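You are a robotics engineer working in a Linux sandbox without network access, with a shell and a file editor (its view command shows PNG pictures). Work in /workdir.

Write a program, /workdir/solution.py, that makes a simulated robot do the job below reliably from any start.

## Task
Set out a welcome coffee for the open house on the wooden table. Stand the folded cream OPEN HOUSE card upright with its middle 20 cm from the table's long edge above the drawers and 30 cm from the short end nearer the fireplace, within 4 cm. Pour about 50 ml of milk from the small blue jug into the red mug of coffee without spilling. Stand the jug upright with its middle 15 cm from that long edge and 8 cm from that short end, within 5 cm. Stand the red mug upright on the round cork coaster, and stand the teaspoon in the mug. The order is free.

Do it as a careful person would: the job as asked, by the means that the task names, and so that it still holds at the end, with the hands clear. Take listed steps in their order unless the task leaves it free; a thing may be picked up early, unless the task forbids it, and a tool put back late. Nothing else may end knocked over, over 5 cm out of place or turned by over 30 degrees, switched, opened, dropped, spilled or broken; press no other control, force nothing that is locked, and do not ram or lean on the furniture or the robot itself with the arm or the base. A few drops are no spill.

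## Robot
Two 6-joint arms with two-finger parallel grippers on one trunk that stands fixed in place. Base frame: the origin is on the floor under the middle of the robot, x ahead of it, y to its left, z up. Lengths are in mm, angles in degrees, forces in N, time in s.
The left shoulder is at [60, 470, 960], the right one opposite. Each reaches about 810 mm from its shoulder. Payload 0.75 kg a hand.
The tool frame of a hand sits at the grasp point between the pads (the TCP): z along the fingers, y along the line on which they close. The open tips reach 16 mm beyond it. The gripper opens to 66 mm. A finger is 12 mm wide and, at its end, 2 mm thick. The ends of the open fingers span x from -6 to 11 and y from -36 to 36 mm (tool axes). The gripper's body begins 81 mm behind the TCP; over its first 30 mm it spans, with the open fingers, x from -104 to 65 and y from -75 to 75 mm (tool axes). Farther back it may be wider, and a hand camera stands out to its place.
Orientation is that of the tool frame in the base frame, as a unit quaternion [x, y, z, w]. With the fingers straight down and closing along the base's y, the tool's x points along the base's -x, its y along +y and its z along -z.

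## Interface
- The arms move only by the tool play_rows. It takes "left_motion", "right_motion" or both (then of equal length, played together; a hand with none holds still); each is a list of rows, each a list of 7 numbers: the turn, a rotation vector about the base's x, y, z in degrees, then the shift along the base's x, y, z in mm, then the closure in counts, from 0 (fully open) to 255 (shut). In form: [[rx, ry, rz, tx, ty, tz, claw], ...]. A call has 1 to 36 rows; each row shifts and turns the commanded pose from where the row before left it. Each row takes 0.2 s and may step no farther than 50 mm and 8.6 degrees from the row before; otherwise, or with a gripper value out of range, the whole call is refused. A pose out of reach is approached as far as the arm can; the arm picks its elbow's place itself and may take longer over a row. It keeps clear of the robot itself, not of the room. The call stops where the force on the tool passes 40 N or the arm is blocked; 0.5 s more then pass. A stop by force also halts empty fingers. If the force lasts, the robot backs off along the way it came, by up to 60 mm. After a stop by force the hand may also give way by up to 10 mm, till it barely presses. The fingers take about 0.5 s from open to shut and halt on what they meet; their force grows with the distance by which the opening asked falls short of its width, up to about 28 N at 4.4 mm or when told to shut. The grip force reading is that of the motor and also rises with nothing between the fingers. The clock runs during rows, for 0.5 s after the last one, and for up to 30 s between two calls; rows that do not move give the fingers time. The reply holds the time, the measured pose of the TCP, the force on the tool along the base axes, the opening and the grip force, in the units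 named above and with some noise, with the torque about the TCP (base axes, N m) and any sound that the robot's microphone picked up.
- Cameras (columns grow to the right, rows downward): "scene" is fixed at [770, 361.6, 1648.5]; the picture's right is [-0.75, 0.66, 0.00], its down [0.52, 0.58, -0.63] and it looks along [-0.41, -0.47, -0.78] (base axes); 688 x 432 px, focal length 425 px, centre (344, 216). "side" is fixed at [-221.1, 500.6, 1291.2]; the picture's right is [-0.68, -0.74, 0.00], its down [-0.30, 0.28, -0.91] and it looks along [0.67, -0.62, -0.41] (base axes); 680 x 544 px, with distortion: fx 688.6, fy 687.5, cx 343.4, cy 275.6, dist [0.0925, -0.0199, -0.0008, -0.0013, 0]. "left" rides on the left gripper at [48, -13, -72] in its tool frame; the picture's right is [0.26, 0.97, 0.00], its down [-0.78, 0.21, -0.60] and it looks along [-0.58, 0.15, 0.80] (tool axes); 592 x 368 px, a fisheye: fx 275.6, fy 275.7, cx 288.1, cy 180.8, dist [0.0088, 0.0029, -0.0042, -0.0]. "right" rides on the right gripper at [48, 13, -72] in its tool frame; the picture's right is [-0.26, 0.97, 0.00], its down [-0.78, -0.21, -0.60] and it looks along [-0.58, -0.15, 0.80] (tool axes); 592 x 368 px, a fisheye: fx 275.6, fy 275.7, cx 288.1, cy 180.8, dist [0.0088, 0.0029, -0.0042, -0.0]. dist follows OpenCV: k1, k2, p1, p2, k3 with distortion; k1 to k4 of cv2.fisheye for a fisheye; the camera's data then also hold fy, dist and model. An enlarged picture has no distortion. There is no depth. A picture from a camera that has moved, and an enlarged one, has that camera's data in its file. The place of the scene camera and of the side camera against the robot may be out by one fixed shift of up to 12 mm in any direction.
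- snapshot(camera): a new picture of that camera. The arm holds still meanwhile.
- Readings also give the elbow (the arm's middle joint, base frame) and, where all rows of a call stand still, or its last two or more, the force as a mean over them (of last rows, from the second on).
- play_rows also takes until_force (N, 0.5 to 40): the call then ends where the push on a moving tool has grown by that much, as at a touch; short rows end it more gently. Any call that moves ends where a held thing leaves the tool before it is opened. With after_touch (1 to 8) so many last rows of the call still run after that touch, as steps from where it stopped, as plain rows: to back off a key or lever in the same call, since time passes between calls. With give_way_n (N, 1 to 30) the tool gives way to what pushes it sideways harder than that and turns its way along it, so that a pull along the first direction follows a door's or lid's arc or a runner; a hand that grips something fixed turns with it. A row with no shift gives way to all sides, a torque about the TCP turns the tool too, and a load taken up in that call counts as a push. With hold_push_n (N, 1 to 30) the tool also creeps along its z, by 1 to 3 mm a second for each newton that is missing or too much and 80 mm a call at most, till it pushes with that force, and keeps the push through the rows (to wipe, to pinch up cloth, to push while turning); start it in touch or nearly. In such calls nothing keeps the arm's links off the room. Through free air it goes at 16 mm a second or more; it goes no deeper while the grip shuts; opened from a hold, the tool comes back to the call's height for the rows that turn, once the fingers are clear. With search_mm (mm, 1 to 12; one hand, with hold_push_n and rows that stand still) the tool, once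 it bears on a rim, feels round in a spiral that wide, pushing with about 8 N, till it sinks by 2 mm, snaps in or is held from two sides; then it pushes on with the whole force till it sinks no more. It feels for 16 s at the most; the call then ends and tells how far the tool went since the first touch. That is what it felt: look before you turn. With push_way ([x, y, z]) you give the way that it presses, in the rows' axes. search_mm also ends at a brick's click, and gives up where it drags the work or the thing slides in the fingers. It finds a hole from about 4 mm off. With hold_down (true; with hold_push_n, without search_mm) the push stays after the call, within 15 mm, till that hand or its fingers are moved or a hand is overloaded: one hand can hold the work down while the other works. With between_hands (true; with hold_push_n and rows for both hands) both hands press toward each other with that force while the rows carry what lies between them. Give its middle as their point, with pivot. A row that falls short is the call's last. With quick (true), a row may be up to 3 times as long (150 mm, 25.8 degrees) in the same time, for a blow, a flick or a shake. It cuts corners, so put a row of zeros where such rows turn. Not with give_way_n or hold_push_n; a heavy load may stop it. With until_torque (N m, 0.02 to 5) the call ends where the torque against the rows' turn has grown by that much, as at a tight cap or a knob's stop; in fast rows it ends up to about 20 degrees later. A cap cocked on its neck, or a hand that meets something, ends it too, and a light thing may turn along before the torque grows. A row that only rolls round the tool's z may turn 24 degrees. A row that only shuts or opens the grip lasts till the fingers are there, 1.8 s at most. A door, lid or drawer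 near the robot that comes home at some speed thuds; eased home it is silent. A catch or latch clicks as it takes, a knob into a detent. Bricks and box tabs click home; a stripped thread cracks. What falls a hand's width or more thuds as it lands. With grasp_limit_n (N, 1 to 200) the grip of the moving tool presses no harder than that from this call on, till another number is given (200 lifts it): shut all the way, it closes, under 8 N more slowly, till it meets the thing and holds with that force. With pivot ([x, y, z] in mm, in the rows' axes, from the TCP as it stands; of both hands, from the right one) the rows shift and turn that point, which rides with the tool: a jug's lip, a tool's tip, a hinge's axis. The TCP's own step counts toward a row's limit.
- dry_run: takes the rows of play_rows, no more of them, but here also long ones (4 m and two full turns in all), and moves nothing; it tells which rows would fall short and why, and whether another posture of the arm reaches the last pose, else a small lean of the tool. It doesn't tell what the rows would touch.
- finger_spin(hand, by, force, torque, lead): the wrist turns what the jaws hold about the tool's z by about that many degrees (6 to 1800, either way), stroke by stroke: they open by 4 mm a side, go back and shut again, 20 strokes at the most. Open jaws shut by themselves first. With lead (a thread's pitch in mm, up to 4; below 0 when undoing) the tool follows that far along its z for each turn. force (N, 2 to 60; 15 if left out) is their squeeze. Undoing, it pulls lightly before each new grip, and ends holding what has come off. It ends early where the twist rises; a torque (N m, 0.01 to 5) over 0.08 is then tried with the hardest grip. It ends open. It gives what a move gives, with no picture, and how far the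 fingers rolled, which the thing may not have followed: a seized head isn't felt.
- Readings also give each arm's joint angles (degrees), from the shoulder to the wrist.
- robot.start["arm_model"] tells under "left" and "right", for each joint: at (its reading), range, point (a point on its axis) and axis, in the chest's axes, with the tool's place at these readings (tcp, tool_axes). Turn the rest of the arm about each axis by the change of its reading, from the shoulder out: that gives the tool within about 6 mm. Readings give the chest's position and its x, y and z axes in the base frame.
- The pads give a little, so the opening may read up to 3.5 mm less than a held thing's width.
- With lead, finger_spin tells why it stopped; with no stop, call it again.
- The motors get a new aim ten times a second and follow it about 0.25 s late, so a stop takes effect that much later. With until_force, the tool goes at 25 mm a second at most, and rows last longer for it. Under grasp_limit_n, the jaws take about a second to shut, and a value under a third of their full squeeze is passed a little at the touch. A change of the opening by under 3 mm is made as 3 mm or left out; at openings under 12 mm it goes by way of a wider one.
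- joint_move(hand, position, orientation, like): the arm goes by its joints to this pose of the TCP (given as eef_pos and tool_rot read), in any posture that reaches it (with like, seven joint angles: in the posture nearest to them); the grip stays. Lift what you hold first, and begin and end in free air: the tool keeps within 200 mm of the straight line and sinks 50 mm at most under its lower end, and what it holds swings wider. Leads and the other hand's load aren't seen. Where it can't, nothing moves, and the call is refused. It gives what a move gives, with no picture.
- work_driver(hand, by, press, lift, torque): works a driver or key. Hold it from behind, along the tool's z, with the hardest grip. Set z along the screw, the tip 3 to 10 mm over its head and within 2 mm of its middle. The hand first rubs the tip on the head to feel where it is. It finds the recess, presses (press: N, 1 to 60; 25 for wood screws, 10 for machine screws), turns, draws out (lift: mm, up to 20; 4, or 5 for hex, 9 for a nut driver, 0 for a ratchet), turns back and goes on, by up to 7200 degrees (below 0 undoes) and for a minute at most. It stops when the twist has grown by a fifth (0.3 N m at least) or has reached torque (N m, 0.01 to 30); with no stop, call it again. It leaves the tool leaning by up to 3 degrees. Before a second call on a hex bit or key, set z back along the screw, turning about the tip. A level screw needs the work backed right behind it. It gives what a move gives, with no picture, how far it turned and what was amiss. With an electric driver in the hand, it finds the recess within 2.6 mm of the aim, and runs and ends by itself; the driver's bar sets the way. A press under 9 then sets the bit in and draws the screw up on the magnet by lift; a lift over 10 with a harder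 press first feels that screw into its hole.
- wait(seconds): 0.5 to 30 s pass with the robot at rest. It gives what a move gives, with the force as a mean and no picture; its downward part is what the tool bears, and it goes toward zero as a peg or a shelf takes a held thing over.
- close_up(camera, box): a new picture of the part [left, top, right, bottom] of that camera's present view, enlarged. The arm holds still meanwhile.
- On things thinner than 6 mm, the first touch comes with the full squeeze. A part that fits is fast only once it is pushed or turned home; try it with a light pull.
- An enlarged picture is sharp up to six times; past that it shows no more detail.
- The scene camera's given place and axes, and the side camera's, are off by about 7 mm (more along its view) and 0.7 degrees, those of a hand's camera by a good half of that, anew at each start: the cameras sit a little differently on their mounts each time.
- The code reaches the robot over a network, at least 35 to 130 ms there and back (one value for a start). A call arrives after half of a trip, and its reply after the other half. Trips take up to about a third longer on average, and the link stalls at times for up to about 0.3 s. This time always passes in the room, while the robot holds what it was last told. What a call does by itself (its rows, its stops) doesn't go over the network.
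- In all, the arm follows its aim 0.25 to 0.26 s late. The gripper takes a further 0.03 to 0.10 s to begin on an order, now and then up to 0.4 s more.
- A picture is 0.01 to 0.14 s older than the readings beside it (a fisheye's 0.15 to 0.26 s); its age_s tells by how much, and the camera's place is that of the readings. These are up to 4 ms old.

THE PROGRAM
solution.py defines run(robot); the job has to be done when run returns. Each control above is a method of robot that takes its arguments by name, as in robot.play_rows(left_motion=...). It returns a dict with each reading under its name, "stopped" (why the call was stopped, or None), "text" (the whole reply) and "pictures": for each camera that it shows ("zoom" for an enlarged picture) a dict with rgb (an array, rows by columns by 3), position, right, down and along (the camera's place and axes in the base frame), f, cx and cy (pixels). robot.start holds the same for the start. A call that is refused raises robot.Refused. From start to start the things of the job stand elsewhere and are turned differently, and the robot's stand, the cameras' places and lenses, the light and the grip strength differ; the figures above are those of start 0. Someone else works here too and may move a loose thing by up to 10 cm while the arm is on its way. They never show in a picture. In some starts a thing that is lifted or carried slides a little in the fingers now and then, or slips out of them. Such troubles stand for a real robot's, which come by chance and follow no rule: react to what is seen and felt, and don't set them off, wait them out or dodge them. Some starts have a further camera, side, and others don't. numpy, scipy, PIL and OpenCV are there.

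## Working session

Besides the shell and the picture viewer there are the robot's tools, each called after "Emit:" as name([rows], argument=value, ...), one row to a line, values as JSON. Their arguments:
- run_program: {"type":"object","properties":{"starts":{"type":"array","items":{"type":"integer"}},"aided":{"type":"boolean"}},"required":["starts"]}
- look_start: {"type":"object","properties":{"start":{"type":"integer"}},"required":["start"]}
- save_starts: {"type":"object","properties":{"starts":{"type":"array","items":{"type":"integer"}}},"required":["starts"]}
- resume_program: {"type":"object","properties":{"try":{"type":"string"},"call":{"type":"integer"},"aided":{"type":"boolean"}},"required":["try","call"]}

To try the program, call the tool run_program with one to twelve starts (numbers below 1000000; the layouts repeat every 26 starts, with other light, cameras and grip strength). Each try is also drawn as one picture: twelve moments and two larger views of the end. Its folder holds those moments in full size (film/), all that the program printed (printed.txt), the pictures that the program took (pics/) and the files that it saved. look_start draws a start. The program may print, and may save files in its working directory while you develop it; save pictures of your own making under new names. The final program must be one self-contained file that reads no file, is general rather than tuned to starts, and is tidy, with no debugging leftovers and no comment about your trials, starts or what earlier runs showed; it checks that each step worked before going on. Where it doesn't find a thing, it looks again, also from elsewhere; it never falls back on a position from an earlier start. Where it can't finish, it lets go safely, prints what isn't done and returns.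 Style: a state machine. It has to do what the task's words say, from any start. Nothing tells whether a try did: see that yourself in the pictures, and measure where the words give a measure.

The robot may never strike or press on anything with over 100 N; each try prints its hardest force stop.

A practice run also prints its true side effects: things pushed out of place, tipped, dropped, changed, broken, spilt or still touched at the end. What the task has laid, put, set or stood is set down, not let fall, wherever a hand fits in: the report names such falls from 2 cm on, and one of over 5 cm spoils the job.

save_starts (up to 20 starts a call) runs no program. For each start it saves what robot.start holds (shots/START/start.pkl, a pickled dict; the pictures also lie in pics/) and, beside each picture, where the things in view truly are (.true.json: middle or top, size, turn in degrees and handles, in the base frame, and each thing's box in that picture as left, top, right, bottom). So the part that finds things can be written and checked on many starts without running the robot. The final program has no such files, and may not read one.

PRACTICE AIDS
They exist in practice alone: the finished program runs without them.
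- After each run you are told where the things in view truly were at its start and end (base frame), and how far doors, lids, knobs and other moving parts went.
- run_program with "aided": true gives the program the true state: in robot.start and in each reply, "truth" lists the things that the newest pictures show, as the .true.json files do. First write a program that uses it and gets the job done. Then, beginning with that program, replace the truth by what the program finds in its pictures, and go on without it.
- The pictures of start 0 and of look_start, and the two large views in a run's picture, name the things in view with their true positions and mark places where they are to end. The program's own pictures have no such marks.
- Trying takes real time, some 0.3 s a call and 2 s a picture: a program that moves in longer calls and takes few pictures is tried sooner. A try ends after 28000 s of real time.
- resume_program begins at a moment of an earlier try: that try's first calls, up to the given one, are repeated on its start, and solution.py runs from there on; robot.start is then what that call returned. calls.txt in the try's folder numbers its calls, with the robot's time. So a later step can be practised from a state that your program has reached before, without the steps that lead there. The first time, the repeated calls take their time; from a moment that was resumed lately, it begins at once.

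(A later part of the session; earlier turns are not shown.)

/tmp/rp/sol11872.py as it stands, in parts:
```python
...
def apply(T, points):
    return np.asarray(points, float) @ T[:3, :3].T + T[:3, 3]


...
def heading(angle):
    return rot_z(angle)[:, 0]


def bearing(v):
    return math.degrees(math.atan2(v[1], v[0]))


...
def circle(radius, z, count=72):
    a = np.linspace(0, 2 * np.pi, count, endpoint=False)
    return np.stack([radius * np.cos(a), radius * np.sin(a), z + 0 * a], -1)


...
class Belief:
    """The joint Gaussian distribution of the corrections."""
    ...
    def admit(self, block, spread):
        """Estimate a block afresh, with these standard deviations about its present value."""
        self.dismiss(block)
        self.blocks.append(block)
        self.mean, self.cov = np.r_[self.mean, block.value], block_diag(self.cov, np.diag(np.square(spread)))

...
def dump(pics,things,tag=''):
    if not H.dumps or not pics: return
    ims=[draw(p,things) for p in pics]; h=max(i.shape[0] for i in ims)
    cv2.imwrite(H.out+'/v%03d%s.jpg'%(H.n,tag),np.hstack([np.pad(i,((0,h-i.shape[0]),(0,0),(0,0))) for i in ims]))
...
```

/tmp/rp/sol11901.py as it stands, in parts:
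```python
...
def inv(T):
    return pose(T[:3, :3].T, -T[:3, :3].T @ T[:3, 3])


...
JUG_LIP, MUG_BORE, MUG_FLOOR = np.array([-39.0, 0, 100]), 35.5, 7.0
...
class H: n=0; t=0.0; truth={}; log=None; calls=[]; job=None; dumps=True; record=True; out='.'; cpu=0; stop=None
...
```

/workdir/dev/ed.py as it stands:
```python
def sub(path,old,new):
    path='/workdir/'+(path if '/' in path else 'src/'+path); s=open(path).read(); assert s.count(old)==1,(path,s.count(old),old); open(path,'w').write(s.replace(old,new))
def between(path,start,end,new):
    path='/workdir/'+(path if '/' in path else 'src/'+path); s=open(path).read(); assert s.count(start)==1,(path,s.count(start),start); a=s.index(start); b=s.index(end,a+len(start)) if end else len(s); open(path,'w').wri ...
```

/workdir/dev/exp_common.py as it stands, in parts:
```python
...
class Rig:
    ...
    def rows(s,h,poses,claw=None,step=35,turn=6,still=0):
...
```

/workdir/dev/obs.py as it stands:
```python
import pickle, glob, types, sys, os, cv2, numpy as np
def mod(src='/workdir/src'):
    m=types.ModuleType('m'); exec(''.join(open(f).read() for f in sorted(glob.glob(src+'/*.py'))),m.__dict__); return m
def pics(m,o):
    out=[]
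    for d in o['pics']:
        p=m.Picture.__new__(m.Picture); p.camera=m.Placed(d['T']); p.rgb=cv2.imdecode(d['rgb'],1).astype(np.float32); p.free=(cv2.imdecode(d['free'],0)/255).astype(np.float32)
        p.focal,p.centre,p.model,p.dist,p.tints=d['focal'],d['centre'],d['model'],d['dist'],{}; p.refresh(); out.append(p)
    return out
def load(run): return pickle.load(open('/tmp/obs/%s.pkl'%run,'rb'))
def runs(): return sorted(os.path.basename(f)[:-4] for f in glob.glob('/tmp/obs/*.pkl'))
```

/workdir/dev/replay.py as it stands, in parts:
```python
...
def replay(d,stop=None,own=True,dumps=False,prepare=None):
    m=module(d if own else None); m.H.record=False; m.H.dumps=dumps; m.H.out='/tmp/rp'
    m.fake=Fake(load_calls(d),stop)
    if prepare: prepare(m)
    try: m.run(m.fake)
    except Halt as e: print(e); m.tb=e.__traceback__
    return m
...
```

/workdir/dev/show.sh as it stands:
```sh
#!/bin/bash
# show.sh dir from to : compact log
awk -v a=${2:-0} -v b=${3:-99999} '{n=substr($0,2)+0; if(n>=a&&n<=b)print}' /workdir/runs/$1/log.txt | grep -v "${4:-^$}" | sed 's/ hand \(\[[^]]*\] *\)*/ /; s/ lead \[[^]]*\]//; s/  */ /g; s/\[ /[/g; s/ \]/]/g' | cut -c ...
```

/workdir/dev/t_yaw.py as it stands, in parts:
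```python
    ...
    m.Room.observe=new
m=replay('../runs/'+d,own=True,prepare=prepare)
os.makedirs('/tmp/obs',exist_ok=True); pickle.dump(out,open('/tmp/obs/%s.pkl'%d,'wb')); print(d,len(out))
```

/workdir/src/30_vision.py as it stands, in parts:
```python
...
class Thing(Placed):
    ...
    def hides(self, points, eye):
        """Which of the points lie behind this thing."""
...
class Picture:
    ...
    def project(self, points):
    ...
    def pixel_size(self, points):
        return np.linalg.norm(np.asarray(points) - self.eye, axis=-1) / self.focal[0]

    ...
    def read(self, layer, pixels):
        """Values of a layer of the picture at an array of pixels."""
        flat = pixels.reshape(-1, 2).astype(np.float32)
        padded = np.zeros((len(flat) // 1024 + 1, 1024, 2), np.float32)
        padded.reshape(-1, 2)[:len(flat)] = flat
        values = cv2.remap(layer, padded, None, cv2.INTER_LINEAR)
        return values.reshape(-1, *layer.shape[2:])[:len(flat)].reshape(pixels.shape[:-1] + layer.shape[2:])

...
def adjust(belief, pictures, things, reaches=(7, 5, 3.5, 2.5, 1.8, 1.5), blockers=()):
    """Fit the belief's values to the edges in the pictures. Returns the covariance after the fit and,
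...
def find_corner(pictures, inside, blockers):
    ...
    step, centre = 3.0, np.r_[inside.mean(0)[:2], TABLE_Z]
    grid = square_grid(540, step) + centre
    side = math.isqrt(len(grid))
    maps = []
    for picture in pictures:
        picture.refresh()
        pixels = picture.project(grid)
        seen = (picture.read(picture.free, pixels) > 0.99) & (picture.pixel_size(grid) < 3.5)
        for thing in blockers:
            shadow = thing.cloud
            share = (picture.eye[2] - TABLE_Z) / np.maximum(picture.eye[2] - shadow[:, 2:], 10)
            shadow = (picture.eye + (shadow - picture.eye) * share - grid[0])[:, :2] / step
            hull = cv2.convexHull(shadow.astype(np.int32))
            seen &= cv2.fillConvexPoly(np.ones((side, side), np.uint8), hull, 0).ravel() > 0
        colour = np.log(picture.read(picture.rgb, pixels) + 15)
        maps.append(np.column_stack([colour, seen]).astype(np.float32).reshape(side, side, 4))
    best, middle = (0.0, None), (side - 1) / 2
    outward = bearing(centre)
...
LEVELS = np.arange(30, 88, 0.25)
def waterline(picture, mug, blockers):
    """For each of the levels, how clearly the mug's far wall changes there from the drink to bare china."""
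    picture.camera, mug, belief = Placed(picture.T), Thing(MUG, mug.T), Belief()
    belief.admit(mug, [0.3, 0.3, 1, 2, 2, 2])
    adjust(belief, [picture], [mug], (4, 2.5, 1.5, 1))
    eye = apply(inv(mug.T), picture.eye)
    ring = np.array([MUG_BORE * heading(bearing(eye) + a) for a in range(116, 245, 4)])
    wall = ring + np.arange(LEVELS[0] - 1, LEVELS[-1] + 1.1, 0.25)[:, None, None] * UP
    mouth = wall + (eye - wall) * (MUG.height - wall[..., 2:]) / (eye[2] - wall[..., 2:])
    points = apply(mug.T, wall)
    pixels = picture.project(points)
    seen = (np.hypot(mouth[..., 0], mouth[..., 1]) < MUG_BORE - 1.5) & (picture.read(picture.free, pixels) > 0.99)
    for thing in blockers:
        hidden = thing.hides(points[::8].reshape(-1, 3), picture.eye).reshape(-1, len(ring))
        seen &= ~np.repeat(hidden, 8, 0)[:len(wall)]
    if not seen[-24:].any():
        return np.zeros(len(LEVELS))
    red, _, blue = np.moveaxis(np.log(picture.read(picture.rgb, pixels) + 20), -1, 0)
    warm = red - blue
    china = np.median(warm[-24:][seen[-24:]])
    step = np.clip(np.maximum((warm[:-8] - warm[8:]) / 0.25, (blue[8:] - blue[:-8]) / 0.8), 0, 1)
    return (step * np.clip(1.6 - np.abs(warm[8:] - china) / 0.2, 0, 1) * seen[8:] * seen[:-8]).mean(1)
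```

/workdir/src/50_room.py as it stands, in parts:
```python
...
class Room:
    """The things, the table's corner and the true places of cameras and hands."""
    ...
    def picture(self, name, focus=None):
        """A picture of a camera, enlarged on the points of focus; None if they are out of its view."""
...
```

View /tmp/a.png

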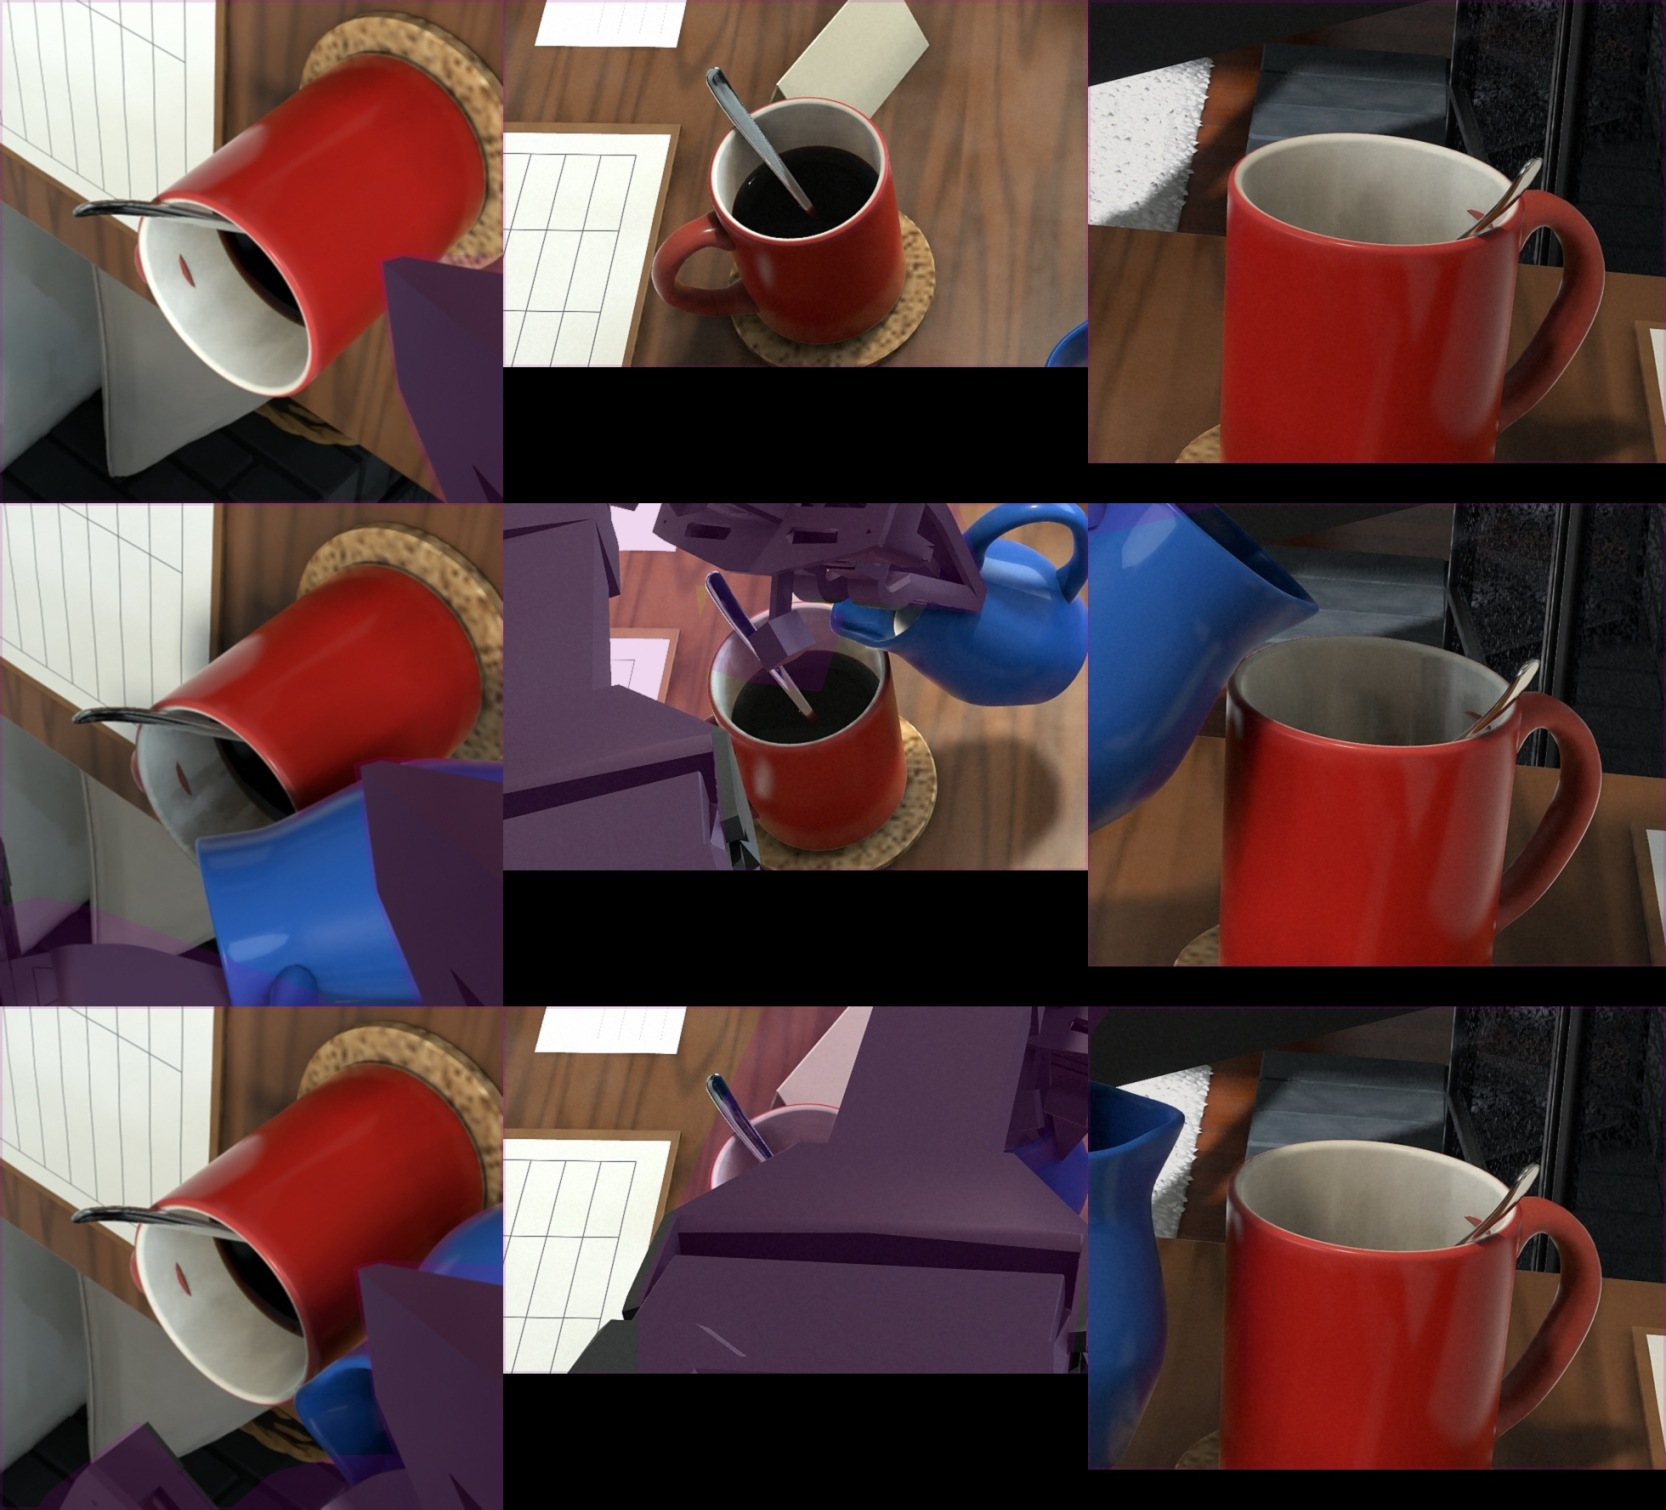

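```bash
cd /workdir/dev && cat > t_lev.py <<'EOF'
"""gather what every level reading saw in recorded runs: /tmp/lev/<run>.pkl"""
import sys, os, pickle, numpy as np, cv2
from replay import *
d=sys.argv[1]; out=[]; cur=[]
def prepare(m):
    oldw=m.waterline
    def w(p,mug,bl):
        cur.append(dict(rgb=cv2.imencode('.png',np.clip(np.round(p.rgb),0,255).astype(np.uint8),[cv2.IMWRITE_PNG_COMPRESSION,1])[1],free=cv2.imencode('.png',(p.free*255).astype(np.uint8))[1],T=p.T,focal=p.focal,centre=p.centre,model=p.model,dist=p.dist))
        return oldw(p,mug,bl)
    m.waterline=w
    old=m.Room.level
    def new(room,arm,low,high):
        cur.clear(); r=old(room,arm,low,high)
        out.append(dict(n=m.H.n,level=r,low=low,high=high,tilt=m.H.job.milk.tilt,things={n:t.T for n,t in room.things.items()},pics=list(cur))); return r
    m.Room.level=new
m=replay('../runs/'+d,own=True,prepare=prepare)
os.makedirs('/tmp/lev',exist_ok=True); pickle.dump(out,open('/tmp/lev/%s.pkl'%d,'wb')); print(d,len(out))
EOF
(ls -r ../runs | grep -E '^02[3467]_' | grep -v 024_start269 | OMP_NUM_THREADS=1 nohup xargs -P 2 -n1 timeout 900 python t_lev.py > /tmp/lev.out 2>&1 &) ; cd ..; for s in 272 273 282 286 291; do echo "--- $s"; grep -a -n "REPLY\|TROUBLE\|put_down\|seek [a-z]* True" runs/027_start$s/log.txt | cut -c1-170; done
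```

```text
--- 272
72:[130   237]   seek card True 0.00 -> 0.24 [  -0.1    0.1  -30.4 -124.  -196.    -0.1] lean 0.0 z 0.0
78:[139   244]   seek card True -0.03 -> 0.73 [ -0.1   0.1  -1.   64.  -48.   -0.1] lean 0.0 z 0.0
103:[178   293] REPLY play_rows stopped in row 7 (left hand): the held thing left the tool; the commanded pose is now the measured one [] 
104:[178   293] TROUBLE the left arm was stopped: stopped in row 7 (left hand): the held thing left the tool; the commanded pose is now the measured one
111:[187   298]   seek card True 0.58 -> 0.54 [  0.   -0.    2.4   0.  -24.   -0. ] lean 0.0 z 0.0
--- 273
6:[ 20    34]   seek mug True 1.24 -> 1.27 [-0.   0.   4.1  0.   0.  -0.1] lean 0.0 z 0.0
89:[171   275] REPLY play_rows stopped in row 12 (left hand): the held thing left the tool; the commanded pose is now the measured one [] 
90:[171   275] TROUBLE the left arm was stopped: stopped in row 12 (left hand): the held thing left the tool; the commanded pose is now the measured one
93:[172   276] REPLY joint_move stopped (left hand): the held thing left the tool; the commanded pose is now the measured one [] 
--- 282
49:[117   216] REPLY play_rows stopped in row 5 (left hand): the held thing left the tool; the commanded pose is now the measured one [] 
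50:[117   216] TROUBLE the left arm was stopped: stopped in row 5 (left hand): the held thing left the tool; the commanded pose is now the measured one
--- 286
86:[165   352] REPLY play_rows stopped in row 8 (left hand): the held thing left the tool; the commanded pose is now the measured one [] 
87:[165   352] TROUBLE the left arm was stopped: stopped in row 8 (left hand): the held thing left the tool; the commanded pose is now the measured one
94:[174   358]   seek mug True 0.02 -> 1.28 [ -6.5   2.   -2.5 -42.  -34.   -4.3] lean 0.0 z -0.0
156:[288   536] REPLY play_rows stopped in row 7 (right hand): the held thing left the tool; the commanded pose is now the measured one [] 
157:[288   536] TROUBLE the right arm was stopped: stopped in row 7 (right hand): the held thing left the tool; the commanded pose is now the measured one
160:[293   538]   seek card True 0.70 -> 1.03 [ 1.7  0.8  0.7  1.6  2.2 -6.7] lean 8.0 z 3.3
164:[295   538] == put_down card cpu 154
201:[344   618] == put_down card cpu 181
--- 291
170:[313   464] REPLY play_rows stopped in row 9 (left hand): the held thing left the tool; the commanded pose is now the measured one [] 
171:[313   464] TROUBLE the left arm was stopped: stopped in row 9 (left hand): the held thing left the tool; the commanded pose is now the measured one
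176:[318   466] == put_down card cpu 137
```

```bash
cd /workdir && dev/show.sh 027_start286 150 200 'go ' ; echo ...; dev/show.sh 027_start286 255 400 'go \|fit '
```

```text
[156 339] fit car+:1.0/1.0,1.0/1.0 coa+:1.7/1.7 jug+:1.3/1.7,1.8/1.8 mug+:1.9/2.4,2.0/2.2,1.1/1.6
[156 339] obs l 
[156 339] == grasp mug cpu 100
[157 342] fingers (0, 200) -> 5.6
[157 342] == lift mug cpu 100
[164 347] fit car+:1.0/1.0,1.0/1.0 coa+:1.6/1.6 jug+:1.3/1.6,1.0/1.0 mug+:1.7/2.1,1.8/1.9,0.6/0.6
[164 347] obs l HELD mug slid [-0. 0.5 0.3 1.1 0.2 -0.5] lean 1.4 low 20.4 w 5.5 tips 1.1 
[164 347] == carry mug cpu 101
[165 352] REPLY play_rows stopped in row 8 (left hand): the held thing left the tool; the commanded pose is now the measured one [] 
[165 352] TROUBLE the left arm was stopped: stopped in row 8 (left hand): the held thing left the tool; the commanded pose is now the measured one
[165 352] == recover mug cpu 102
[165 352] == release mug cpu 102
[167 354] fingers (26, 200) -> 26.0
[167 354] == withdraw mug cpu 102
[172 358] fit car+:1.0/1.0,1.0/1.0 coa+:1.1/1.1 jug+:2.0/2.2,2.0/2.0 mug!:0.0/2.8,0.2/2.8,0.0/2.5
[174 358] seek mug True 0.02 -> 1.28 [-6.5 2. -2.5 -42. -34. -4.3] lean 0.0 z -0.0
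[176 358] fit car+:1.0/1.0,1.0/1.0 coa+:2.1/2.2 jug+:2.0/2.3,2.0/2.0 mug+:2.1/2.9,2.6/2.9,1.3/1.5
[176 358] obs l 
[176 358] == inspect mug cpu 105
[179 366] fit car+:1.0/1.0,1.0/1.0 coa+:1.6/1.6 jug+:1.6/1.8,2.0/2.0 mug+:1.4/2.0,1.8/2.0,1.1/1.1
[179 366] obs 
[179 366] == choose cpu 105
[179 366] errand mug left aside_aim lean 15 at [22.5 -29.4 90.3] leeway 19 move 436 11 s
[179 366] == approach mug cpu 116
[180 379] fingers (26,) -> 26.0
[185 384] fit car+:1.5/1.6,1.0/1.0 coa+:2.2/2.3 jug+:1.5/1.8,2.1/2.4 mug+:1.8/2.6,2.5/2.8,1.2/1.3
[185 384] obs l 
[199 400] fit car+:1.3/1.4,1.0/1.0 coa+:2.1/2.2 jug+:1.3/1.6,1.6/1.8 mug+:1.7/2.4,2.2/2.5,1.1/1.2
[199 400] obs l 
...
[256 465] obs 
[256 465] == choose cpu 123
[256 465] errand card right aside_aim lean 34 at [-4.7 4.3 48.9] leeway 9 move 63 27 s
[256 465] == approach card cpu 151
[257 495] fingers (40,) -> 40.0
[262 503] obs r 
[274 516] obs r 
[286 529] obs r 
[286 529] == grasp card cpu 153
[287 533] fingers (0, 7) -> 19.2
[287 533] == lift card cpu 153
[288 536] REPLY play_rows stopped in row 7 (right hand): the held thing left the tool; the commanded pose is now the measured one [] 
[288 536] TROUBLE the right arm was stopped: stopped in row 7 (right hand): the held thing left the tool; the commanded pose is now the measured one
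[288 536] == recover card cpu 153
[293 538] seek card True 0.70 -> 1.03 [1.7 0.8 0.7 1.6 2.2 -6.7] lean 8.0 z 3.3
[295 538] obs r HELD card slid [-10.2 0. 5.6 8. 10.2 12.3] lean 5.0 low -1.4 w 4.1 tips 16.2 
[295 538] == carry card cpu 154
[295 538] == put_down card cpu 154
[300 543] obs r HELD card slid [0.1 -0.5 -0.3 -0.4 -0.3 1.8] lean 0.8 low -0.6 w 3.8 tips 17.4 
[300 543] == release card cpu 155
[301 546] fingers (40, 7) -> 39.8
[301 546] == withdraw card cpu 155
[306 550] obs r 
[306 550] == inspect card cpu 155
[309 558] obs 
[309 558] == choose cpu 156
[309 558] errand card right aside_aim lean 34 at [-10.3 3.3 46.] leeway 4 move 63 22 s
[309 558] == approach card cpu 178
[310 582] fingers (40,) -> 39.8
[315 588] obs r 
[322 594] obs r 
[328 599] obs r 
[330 602] == grasp card cpu 179
[331 606] fingers (0, 7) -> 13.4
[331 606] == lift card cpu 179
[337 610] obs r HELD card slid [-1.3 0.1 -1. -3.9 4.2 6.7] lean 17.8 low 11.3 w 10.1 tips 10.7 
[337 610] == carry card cpu 180
[344 618] obs r HELD card slid [-0.1 0.1 -0. -0. 0. 0.5] lean 9.1 low 18.0 w 10.1 tips 11.1 
[344 618] == carry card cpu 181
[344 618] == put_down card cpu 181
[349 624] obs r HELD card slid [0.2 0.1 -0.2 0. -0.1 0.3] lean 0.1 low -0.3 w 9.8 tips 11.4 
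[349 624] == release card cpu 182
[350 627] fingers (40, 7) -> 39.8
[350 627] == withdraw card cpu 182
[355 631] obs r 
[355 631] == inspect card cpu 182
[358 636] obs 
[358 636] == choose cpu 183
[358 636] errand card left aim lean 50 at [10.2 0. 46.7] leeway 11 move 80 0 s
[358 636] == approach card cpu 183
[359 638] fingers (40,) -> 40.2
[364 644] obs l 
[371 650] obs l 
[377 656] obs l 
[384 666] == grasp card cpu 184
[385 668] fingers (0, 7) -> 25.1
[385 668] == lift card cpu 184
[392 674] obs l HELD card slid [0.6 -0. -0.2 -1.5 -0.7 0.5] lean 0.8 low 22.6 w 25.1 tips 4.6 
[392 674] == carry card cpu 185
[399 680] obs l HELD card slid [0. 0.1 0.4 -0.1 0.1 -0.1] lean 0.5 low 21.0 w 25.1 tips 4.7 
```

View /workdir/runs/027_start286/film.png

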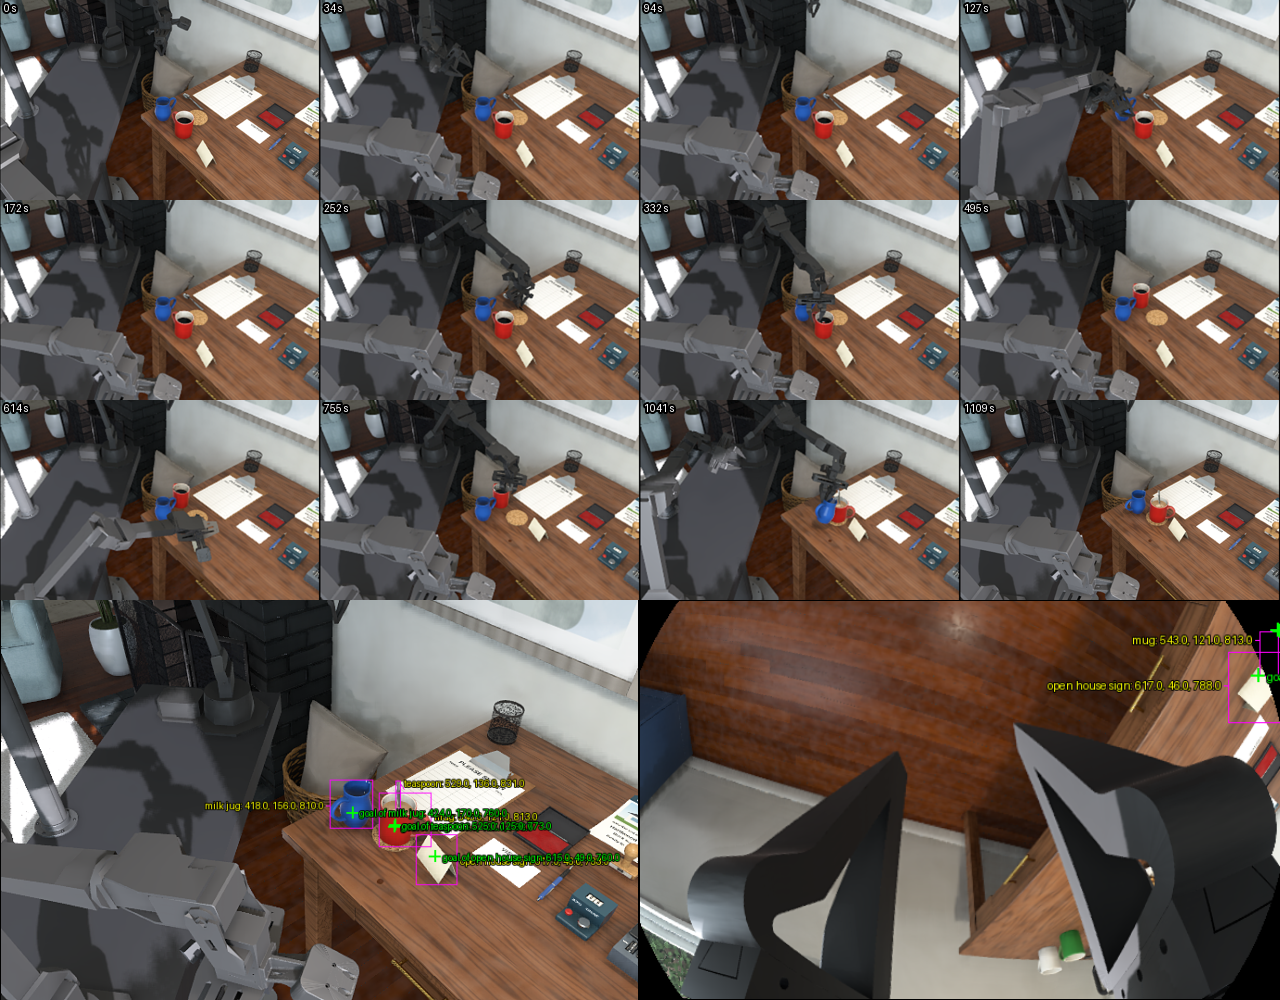

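```bash
cd /workdir && dev/show.sh 027_start272 120 215 'go '; echo ....; dev/show.sh 027_start273 160 200 'go \|fit'; echo ....;  dev/show.sh 027_start282 105 160 'go \|fit'; echo ....;  dev/show.sh 027_start291 300 345 'go \|fit'
```

```text
[122 215] fit car+:0.0/0.0,1.5/1.9 coa+:1.8/1.9 jug+:1.6/1.8,1.5/1.5 mug+:1.4/2.0,1.8/2.0,1.1/1.3
[122 215] obs 
[122 215] == choose cpu 81
[122 215] errand card left aim lean 30 at [4.7 -2.2 49.4] leeway 9 move 7 15 s
[122 215] == approach card cpu 96
[123 232] fingers (40,) -> 40.3
[128 237] fit car!:0.0/0.9,0.1/2.8 coa+:1.4/1.5 jug+:0.9/1.0,1.2/1.2 mug+:0.8/1.1,0.8/1.0,0.8/0.9
[130 237] seek card True 0.00 -> 0.24 [-0.1 0.1 -30.4 -124. -196. -0.1] lean 0.0 z 0.0
[132 237] fit car!:0.3/1.0,0.0/1.8 coa+:1.5/1.5 jug+:0.9/1.0,1.1/1.1 mug+:0.8/1.1,0.8/1.0,0.8/0.9
[132 237] obs l missing {'card'}
[132 237] == withdraw card cpu 99
[137 244] fit car!:0.0/0.9,0.1/2.9 coa+:1.8/1.9 jug+:0.9/1.0,0.5/0.5 mug+:1.1/1.4,1.0/1.1,0.8/0.9
[139 244] seek card True -0.03 -> 0.73 [-0.1 0.1 -1. 64. -48. -0.1] lean 0.0 z 0.0
[141 244] fit car+:0.8/1.0,1.0/1.1 coa+:1.8/1.9 jug+:0.9/1.0,0.5/0.5 mug+:1.1/1.4,1.0/1.1,0.8/0.9
[141 244] obs l 
[141 244] == inspect card cpu 101
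[144 250] fit car+:0.0/0.0,1.0/1.1 coa+:1.8/1.9 jug+:1.7/1.8,1.5/1.5 mug+:1.4/2.0,1.8/2.0,1.1/1.3
[144 250] obs 
[144 250] == choose cpu 101
[144 250] errand card left aim lean 51 at [10.2 1.7 46.6] leeway 6 move 7 6 s
[144 250] == approach card cpu 108
[145 258] fingers (40,) -> 40.3
[150 264] fit car+:0.8/0.9,0.8/0.8 coa+:1.7/1.7 jug+:1.0/1.0,0.5/0.5 mug+:0.7/1.0,0.9/1.0,0.8/0.9
[150 264] obs l 
[156 268] fit car+:0.5/0.9,0.5/0.5 coa+:1.8/1.9 jug+:0.9/1.0,0.5/0.5 mug+:0.8/1.1,1.1/1.2,1.1/1.3
[156 268] obs l 
[170 282] fit car+:0.5/0.9,0.4/0.4 coa+:1.8/1.9 jug+:0.9/1.0,0.6/0.6 mug+:0.8/1.1,1.1/1.2,1.1/1.3
[170 282] obs l 
[170 282] == grasp card cpu 109
[171 285] fingers (0, 7) -> 20.1
[171 285] == lift card cpu 109
[177 289] fit car+:0.4/0.7,0.4/0.4 coa+:1.9/1.9 jug+:0.9/1.0,0.7/0.7 mug+:0.7/1.0,0.9/1.0,1.1/1.3
[177 289] obs l HELD card slid [0.6 -0.5 0.3 0.7 2.1 0.1] lean 7.9 low 18.2 w 18.9 tips 2.0 
[177 289] == carry card cpu 109
[178 293] REPLY play_rows stopped in row 7 (left hand): the held thing left the tool; the commanded pose is now the measured one [] 
[178 293] TROUBLE the left arm was stopped: stopped in row 7 (left hand): the held thing left the tool; the commanded pose is now the measured one
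[178 293] == recover card cpu 110
[178 293] == release card cpu 110
[180 295] fingers (40, 7) -> 40.0
[180 295] == withdraw card cpu 110
[185 298] fit car!:0.5/0.8,0.3/0.9 coa+:1.0/1.0 jug+:1.1/1.1,0.5/0.5 mug+:1.0/1.4,1.3/1.4,1.1/1.3
[187 298] seek card True 0.58 -> 0.54 [0. -0. 2.4 0. -24. -0.] lean 0.0 z 0.0
[189 298] fit car+:0.9/0.9,0.7/0.7 coa+:0.9/1.0 jug+:1.1/1.2,0.5/0.5 mug+:1.1/1.4,1.3/1.4,1.1/1.3
[189 298] obs l 
[189 298] == inspect card cpu 112
[192 306] fit car+:0.0/0.0,1.0/1.1 coa+:1.9/1.9 jug+:1.6/1.8,1.5/1.5 mug+:1.4/2.0,1.9/2.0,1.1/1.3
[192 306] obs 
[192 306] == choose cpu 113
[192 306] errand card left aim lean 51 at [10.2 1.7 46.6] leeway 6 move 7 8 s
[192 306] == approach card cpu 120
[193 316] fingers (40,) -> 40.0
[198 321] fit car+:0.7/0.9,0.7/0.7 coa+:1.3/1.4 jug+:1.3/1.4,0.5/0.5 mug+:0.7/1.0,1.0/1.1,0.8/0.9
[198 321] obs l 
[204 326] fit car+:0.6/0.9,0.5/0.5 coa+:1.4/1.4 jug+:1.2/1.3,0.5/0.5 mug+:0.7/1.2,1.2/1.4,1.1/1.3
[204 326] obs l 
[213 334] fit car+:0.4/0.8,0.3/0.3 coa+:1.4/1.4 jug+:1.2/1.3,0.5/0.5 mug+:0.8/1.3,1.3/1.5,1.1/1.3
[213 334] obs l 
....
[163 263] == grasp card cpu 86
[164 266] fingers (0, 7) -> 18.3
[164 266] == lift card cpu 86
[170 270] obs l HELD card slid [-1. 0.1 0.9 -0. -1.7 -0.1] lean 6.9 low 16.5 w 17.1 tips 3.8 
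[170 270] == carry card cpu 86
[171 275] REPLY play_rows stopped in row 12 (left hand): the held thing left the tool; the commanded pose is now the measured one [] 
[171 275] TROUBLE the left arm was stopped: stopped in row 12 (left hand): the held thing left the tool; the commanded pose is now the measured one
[171 275] == recover card cpu 87
[171 275] == release card cpu 87
[172 276] REPLY joint_move stopped (left hand): the held thing left the tool; the commanded pose is now the measured one [] 
[173 277] fingers (40, 7) -> 39.9
[173 277] == withdraw card cpu 87
[178 281] obs l 
[178 281] == inspect card cpu 87
[181 286] obs 
[181 286] == choose cpu 88
[181 286] errand card left aim lean 28 at [4.7 0. 49.6] leeway 13 move 9 0 s
[181 286] == approach card cpu 88
[182 288] fingers (40,) -> 39.9
[187 293] obs l 
[194 299] obs l 
....
[108 206] == grasp spoon cpu 76
[110 209] fingers (0, 200) -> 7.9
[110 209] == lift spoon cpu 76
[116 213] obs l HELD spoon slid [4.6 0.4 -1.6 0.2 0.7 -0.3] lean 4.9 low 19.2 w 7.9 tips 1.4 
[116 213] == carry spoon cpu 77
[117 216] REPLY play_rows stopped in row 5 (left hand): the held thing left the tool; the commanded pose is now the measured one [] 
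[117 216] TROUBLE the left arm was stopped: stopped in row 5 (left hand): the held thing left the tool; the commanded pose is now the measured one
[117 216] == recover spoon cpu 77
[117 216] == release spoon cpu 77
[119 218] fingers (23, 200) -> 23.0
[119 218] == withdraw spoon cpu 77
[124 222] obs l 
[124 222] == inspect spoon cpu 77
[127 227] obs 
[127 227] == choose cpu 78
[127 227] errand spoon left aim lean 10 at [89.1 0. 16.1] leeway 25 move 67 8 s
[127 227] == approach spoon cpu 86
[128 237] fingers (15,) -> 14.9
[133 242] obs l 
[142 250] obs l 
[151 258] obs l 
[153 262] == grasp spoon cpu 88
[155 265] fingers (0, 200) -> 7.0
[155 265] == lift spoon cpu 88
....
[301 449] obs l HELD card slid [0.8 0. 0.1 0.3 0.5 -0.3] lean 1.0 low 18.3 w 20.1 tips 1.1 
[301 449] == carry card cpu 136
[312 460] obs l HELD card slid [-0. -0.2 -0.2 -0. 0.1 0.3] lean 0.6 low 20.9 w 20.1 tips 0.8 
[313 464] REPLY play_rows stopped in row 9 (left hand): the held thing left the tool; the commanded pose is now the measured one [] 
[313 464] TROUBLE the left arm was stopped: stopped in row 9 (left hand): the held thing left the tool; the commanded pose is now the measured one
[313 464] == recover card cpu 137
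[318 466] obs l HELD card slid [4.5 0.6 9.4 1.3 1.6 18.9] lean 7.8 low 0.8 w 2.7 tips 19.6 
[318 466] == carry card cpu 137
[318 466] == put_down card cpu 137
[323 471] obs l HELD card slid [1.3 -0.2 -1.3 -0.2 -7.7 4.] lean 0.8 low 0.4 w 2.7 tips 22.5 
[323 471] == release card cpu 138
[324 473] fingers (40, 7) -> 39.7
[324 473] == withdraw card cpu 138
[329 477] obs l 
[329 477] == inspect card cpu 138
[332 481] obs 
[332 481] == choose cpu 139
[332 481] errand mug left aim lean 0 at [-21.3 30.4 90.] leeway 38 move 2 1 s
[332 481] == approach mug cpu 140
[333 484] fingers (26,) -> 25.6
[338 489] obs l 
```

```bash
cd /workdir/dev && cat > t_lev2.py <<'EOF'
from obs import *
m=mod(sys.argv[1]); verbose=len(sys.argv)>2; rows=[]
for f in sorted(glob.glob('/tmp/lev/*.pkl')):
    run=os.path.basename(f)[:-4]
    for o in pickle.load(open(f,'rb')):
        P=pics(m,o); mug=m.Thing(m.MUG,o['things']['mug']); jug=m.Thing(m.JUG,o['things']['jug'])
        each=np.array([m.waterline(p,mug,[jug]) for p in P]); s=each.sum(0)
        true=61.1 if run.endswith('296') else o['level']
        if true is None: print(run,o['n'],'none',m.LEVELS[s.argmax()],s.max()); continue
        near=np.abs(m.LEVELS-true)<1.5; far=np.abs(m.LEVELS-true)>3
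        k=(s*far).argmax(); rows.append(((s*near).max(),s[k],m.LEVELS[k]-true,m.LEVELS[(s*near).argmax()]-true,run,o['n'],o['tilt'],true,each[:,(s*near).argmax()],each[:,k]))
a=np.array([r[:4] for r in rows])
print(len(rows),'true peak pct',np.percentile(a[:,0],[0,2,10,50]).round(2),'false peak pct',np.percentile(a[:,1],[50,90,98,100]).round(2),'shift',a[:,3].mean().round(2),a[:,3].std().round(2))
for r in sorted(rows,key=lambda r:r[0]/(r[1]+0.05))[:14]: print('%s %d tilt %.0f level %.1f true %.2f false %.2f at %+.1f'%(r[4],r[5],r[6],r[7],r[0],r[1],r[2]),r[8].round(2),r[9].round(2))
EOF
sleep 420; cat /tmp/lev.out | grep -c start; OMP_NUM_THREADS=1 python t_lev2.py /workdir/src
```

```text
9
88 true peak pct [0.3  0.51 0.66 1.32] false peak pct [0.26 0.42 0.47 0.5 ] shift -0.02 0.18
027_start296 531 tilt 40 level 61.1 true 0.30 false 0.33 at +20.9 [0.3 0.  0. ] [0.16 0.04 0.13]
027_start296 543 tilt 0 level 61.1 true 0.61 false 0.34 at +20.1 [0.61 0.   0.  ] [0.19 0.   0.15]
027_start291 506 tilt 45 level 61.1 true 0.54 false 0.22 at -5.3 [0.46 0.08 0.  ] [0.17 0.05 0.  ]
027_start291 492 tilt 40 level 61.1 true 0.48 false 0.19 at -5.4 [0.43 0.05 0.  ] [0.15 0.04 0.  ]
027_start291 556 tilt 65 level 70.7 true 1.01 false 0.40 at -5.9 [0.52 0.17 0.32] [0.01 0.23 0.15]
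027_start272 393 tilt 40 level 61.0 true 1.19 false 0.46 at +20.0 [0.36 0.61 0.21] [0.19 0.22 0.06]
027_start272 405 tilt 45 level 60.9 true 1.19 false 0.45 at +19.9 [0.35 0.63 0.21] [0.18 0.21 0.06]
027_start275 428 tilt 65 level 71.3 true 0.53 false 0.17 at -3.3 [0.32 0.2  0.  ] [0.04 0.13 0.  ]
026_start285 389 tilt 50 level 61.2 true 0.80 false 0.28 at +20.1 [0.49 0.   0.31] [0.2  0.04 0.04]
027_start272 441 tilt 60 level 60.8 true 1.18 false 0.43 at +19.9 [0.4  0.6  0.19] [0.15 0.23 0.06]
027_start272 417 tilt 50 level 60.9 true 1.28 false 0.46 at +20.1 [0.42 0.65 0.21] [0.17 0.23 0.06]
027_start291 530 tilt 55 level 61.1 true 0.67 false 0.21 at -5.3 [0.46 0.2  0.  ] [0.17 0.04 0.  ]
027_start272 429 tilt 55 level 60.8 true 1.20 false 0.42 at +20.0 [0.38 0.62 0.2 ] [0.14 0.22 0.05]
027_start275 441 tilt 67 level 73.3 true 0.55 false 0.16 at -3.3 [0.36 0.2  0.  ] [0.05 0.12 0.  ]
```

```bash
cd /workdir/dev && cat > t_tmp.py <<'EOF'
from ed import *
sub('30_vision.py','''    for thing in blockers:
        hidden = thing.hides(points[::8]''','''    # The handle's upper joint shows through the wall as a red mark.
    seen &= np.linalg.norm((wall - [MUG_BORE, 0, 80]) / [14, 14, 4], axis=-1) > 1
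    for thing in blockers:
        hidden = thing.hides(points[::8]''')
EOF
python t_tmp.py; sleep 300; OMP_NUM_THREADS=1 python t_lev2.py /workdir/src
```

```text
169 true peak pct [0.3  0.46 0.7  1.29] false peak pct [0.2  0.26 0.39 0.42] shift -0.03 0.18
027_start296 531 tilt 40 level 61.1 true 0.30 false 0.13 at -4.6 [0.3 0.  0. ] [0.13 0.   0.  ]
027_start291 506 tilt 45 level 61.1 true 0.54 false 0.22 at -5.3 [0.46 0.08 0.  ] [0.17 0.05 0.  ]
027_start291 492 tilt 40 level 61.1 true 0.48 false 0.19 at -5.4 [0.43 0.05 0.  ] [0.15 0.04 0.  ]
027_start291 556 tilt 65 level 70.7 true 1.00 false 0.40 at -5.9 [0.52 0.17 0.32] [0.01 0.23 0.15]
027_start275 428 tilt 65 level 71.3 true 0.53 false 0.17 at -3.3 [0.32 0.2  0.  ] [0.04 0.13 0.  ]
024_start281 392 tilt 55 level 61.3 true 0.44 false 0.13 at -5.3 [0.44 0.   0.  ] [0.13 0.   0.  ]
024_start281 368 tilt 45 level 61.2 true 0.42 false 0.12 at -5.7 [0.42 0.   0.  ] [0.12 0.   0.  ]
024_start281 380 tilt 50 level 61.3 true 0.43 false 0.12 at -5.5 [0.43 0.   0.  ] [0.12 0.   0.  ]
027_start291 530 tilt 55 level 61.1 true 0.67 false 0.21 at -5.3 [0.46 0.2  0.  ] [0.17 0.04 0.  ]
027_start275 441 tilt 67 level 73.3 true 0.55 false 0.16 at -3.3 [0.36 0.2  0.  ] [0.05 0.12 0.  ]
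027_start275 416 tilt 60 level 63.8 true 0.56 false 0.17 at -10.1 [0.3  0.26 0.  ] [0.04 0.13 0.  ]
026_start261 427 tilt 45 level 61.2 true 0.80 false 0.25 at +24.6 [0.36 0.44 0.  ] [0.05 0.14 0.05]
027_start275 404 tilt 55 level 60.8 true 0.60 false 0.17 at -5.5 [0.32 0.28 0.  ] [0.05 0.12 0.  ]
027_start296 543 tilt 0 level 61.1 true 0.61 false 0.16 at -4.6 [0.61 0.   0.  ] [0.16 0.   0.  ]
```

```bash
cd /workdir/dev && rm -rf /tmp/srcx && cp -r ../src /tmp/srcx && cat > t_tmp.py <<'EOF'
p='/tmp/srcx/30_vision.py'; s=open(p).read()
a=s.index('    red, _, blue = np.moveaxis(np.log(picture.read(picture.rgb, pixels) + 20), -1, 0)')
s=s[:a]+'''    red, _, blue = np.moveaxis(np.log(picture.read(picture.rgb, pixels) + 20), -1, 0)
    warm = red - blue
    china = np.median(warm[-24:][seen[-24:]])

    def step(below, above):
        return np.clip(np.maximum((warm[below] - warm[above]) / 0.25, (blue[above] - blue[below]) / 0.8), 0, 1)

    at = np.arange(len(LEVELS)) + 4
    clear = step(at - 4, at + 4) * seen[at - 4] * seen[at + 4]
    for far in FAR:
        below, above = np.maximum(at - far, 0), np.minimum(at + far, len(wall) - 1)
        clear = np.minimum(clear, np.maximum(GAIN * step(below, at + 4), ~seen[below]))
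        clear = np.minimum(clear, np.maximum(GAIN * step(at - 4, above), ~seen[above]))
    return (clear * np.clip(1.6 - np.abs(warm[at + 4] - china) / 0.2, 0, 1)).mean(1)
import os
FAR=eval(os.environ.get('FAR','(16,32)')); GAIN=float(os.environ.get('GAIN',1))
'''
open(p,'w').write(s)
EOF
python t_tmp.py; cat /tmp/lev.out | grep -c start;  FAR="(16,32)" OMP_NUM_THREADS=1 python t_lev2.py /tmp/srcx | head -9;  FAR="(12,20,32,48)" GAIN=1.3 OMP_NUM_THREADS=1 python t_lev2.py /tmp/srcx | head -9
```

```text
19
189 true peak pct [0.25 0.42 0.58 1.14] false peak pct [0.16 0.26 0.42 0.47] shift 0.03 0.19
027_start296 531 tilt 40 level 61.1 true 0.25 false 0.13 at +23.9 [0.25 0.   0.  ] [0.04 0.02 0.07]
024_start280 368 tilt 40 level 61.2 true 0.91 false 0.47 at -3.4 [0.37 0.39 0.15] [0.12 0.35 0.  ]
024_start280 405 tilt 55 level 61.2 true 0.91 false 0.42 at -3.2 [0.38 0.4  0.14] [0.06 0.36 0.  ]
027_start291 506 tilt 45 level 61.1 true 0.51 false 0.19 at -5.3 [0.44 0.07 0.  ] [0.15 0.04 0.  ]
027_start291 492 tilt 40 level 61.1 true 0.45 false 0.16 at -4.9 [0.4  0.04 0.  ] [0.14 0.01 0.  ]
024_start280 381 tilt 45 level 61.1 true 0.89 false 0.37 at -3.4 [0.36 0.39 0.14] [0.06 0.31 0.  ]
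026_start261 427 tilt 45 level 61.2 true 0.58 false 0.22 at +24.3 [0.29 0.29 0.  ] [0.04 0.13 0.04]
027_start275 428 tilt 65 level 71.3 true 0.48 false 0.16 at -3.5 [0.27 0.2  0.  ] [0.04 0.12 0.  ]
189 true peak pct [0.27 0.41 0.53 1.16] false peak pct [0.16 0.26 0.42 0.48] shift 0.01 0.18
027_start296 531 tilt 40 level 61.1 true 0.27 false 0.13 at -4.6 [0.27 0.   0.  ] [0.13 0.   0.  ]
024_start280 368 tilt 40 level 61.2 true 0.92 false 0.48 at -3.4 [0.35 0.39 0.17] [0.11 0.36 0.  ]
024_start280 405 tilt 55 level 61.2 true 0.93 false 0.43 at -3.2 [0.4  0.4  0.13] [0.06 0.37 0.  ]
027_start291 506 tilt 45 level 61.1 true 0.54 false 0.22 at -5.3 [0.46 0.08 0.  ] [0.17 0.05 0.  ]
027_start291 492 tilt 40 level 61.1 true 0.48 false 0.18 at -4.9 [0.43 0.05 0.  ] [0.17 0.01 0.  ]
027_start275 428 tilt 65 level 71.3 true 0.44 false 0.16 at -3.3 [0.25 0.19 0.  ] [0.03 0.13 0.  ]
024_start280 381 tilt 45 level 61.1 true 0.93 false 0.38 at -3.4 [0.37 0.39 0.16] [0.06 0.32 0.  ]
027_start291 556 tilt 65 level 70.7 true 0.89 false 0.36 at -6.4 [0.44 0.15 0.3 ] [0.01 0.21 0.13]
```

```bash
cd /workdir/dev && cat > t_lev3.py <<'EOF'
from obs import *
m=mod(); ims=[]
for run,n,i,z in eval(sys.argv[1]):
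    o=[o for o in pickle.load(open('/tmp/lev/%s.pkl'%run,'rb')) if o['n']==n][0]
    p=pics(m,o)[i]; mug=m.Thing(m.MUG,o['things']['mug']); b=m.Belief(); b.admit(mug,[0.3,0.3,1,2,2,2]); m.adjust(b,[p],[mug],(4,2.5,1.5,1))
    eye=m.apply(m.inv(mug.T),p.eye); ring=np.array([m.MUG_BORE*m.heading(m.bearing(eye)+a) for a in range(116,245,4)])
    im=p.rgb[:,:,::-1].astype(np.uint8).copy(); im[p.free<0.5]=im[p.free<0.5]*0.8+[40,0,40]
    k=2.0; im=cv2.resize(im,None,fx=k,fy=k)
    for zz,c in ((o['level']+z,(0,0,255)),(o['level'],(0,255,0))):
        for u in p.project(m.apply(mug.T,ring+[0,0,zz])): cv2.circle(im,tuple(np.round(u*k+0.5).astype(int)),1,c,-1)
    c=(p.project(mug.at+[0,0,90])*k).astype(int); im=np.pad(im,((400,400),(400,400),(0,0)))
    r=int(55/p.pixel_size(mug.at)*k); ims.append(cv2.resize(im[c[1]+400-r:c[1]+400+r,c[0]+400-r:c[0]+400+r],(420,420),interpolation=cv2.INTER_AREA))
cv2.imwrite('/tmp/a.png',np.hstack(ims))
EOF
python t_lev3.py "[('024_start280',368,1,-3.4),('027_start291',506,0,-5.3),('027_start291',556,1,-5.9),('026_start261',427,1,24.5)]"
```

```text
(no output)
```

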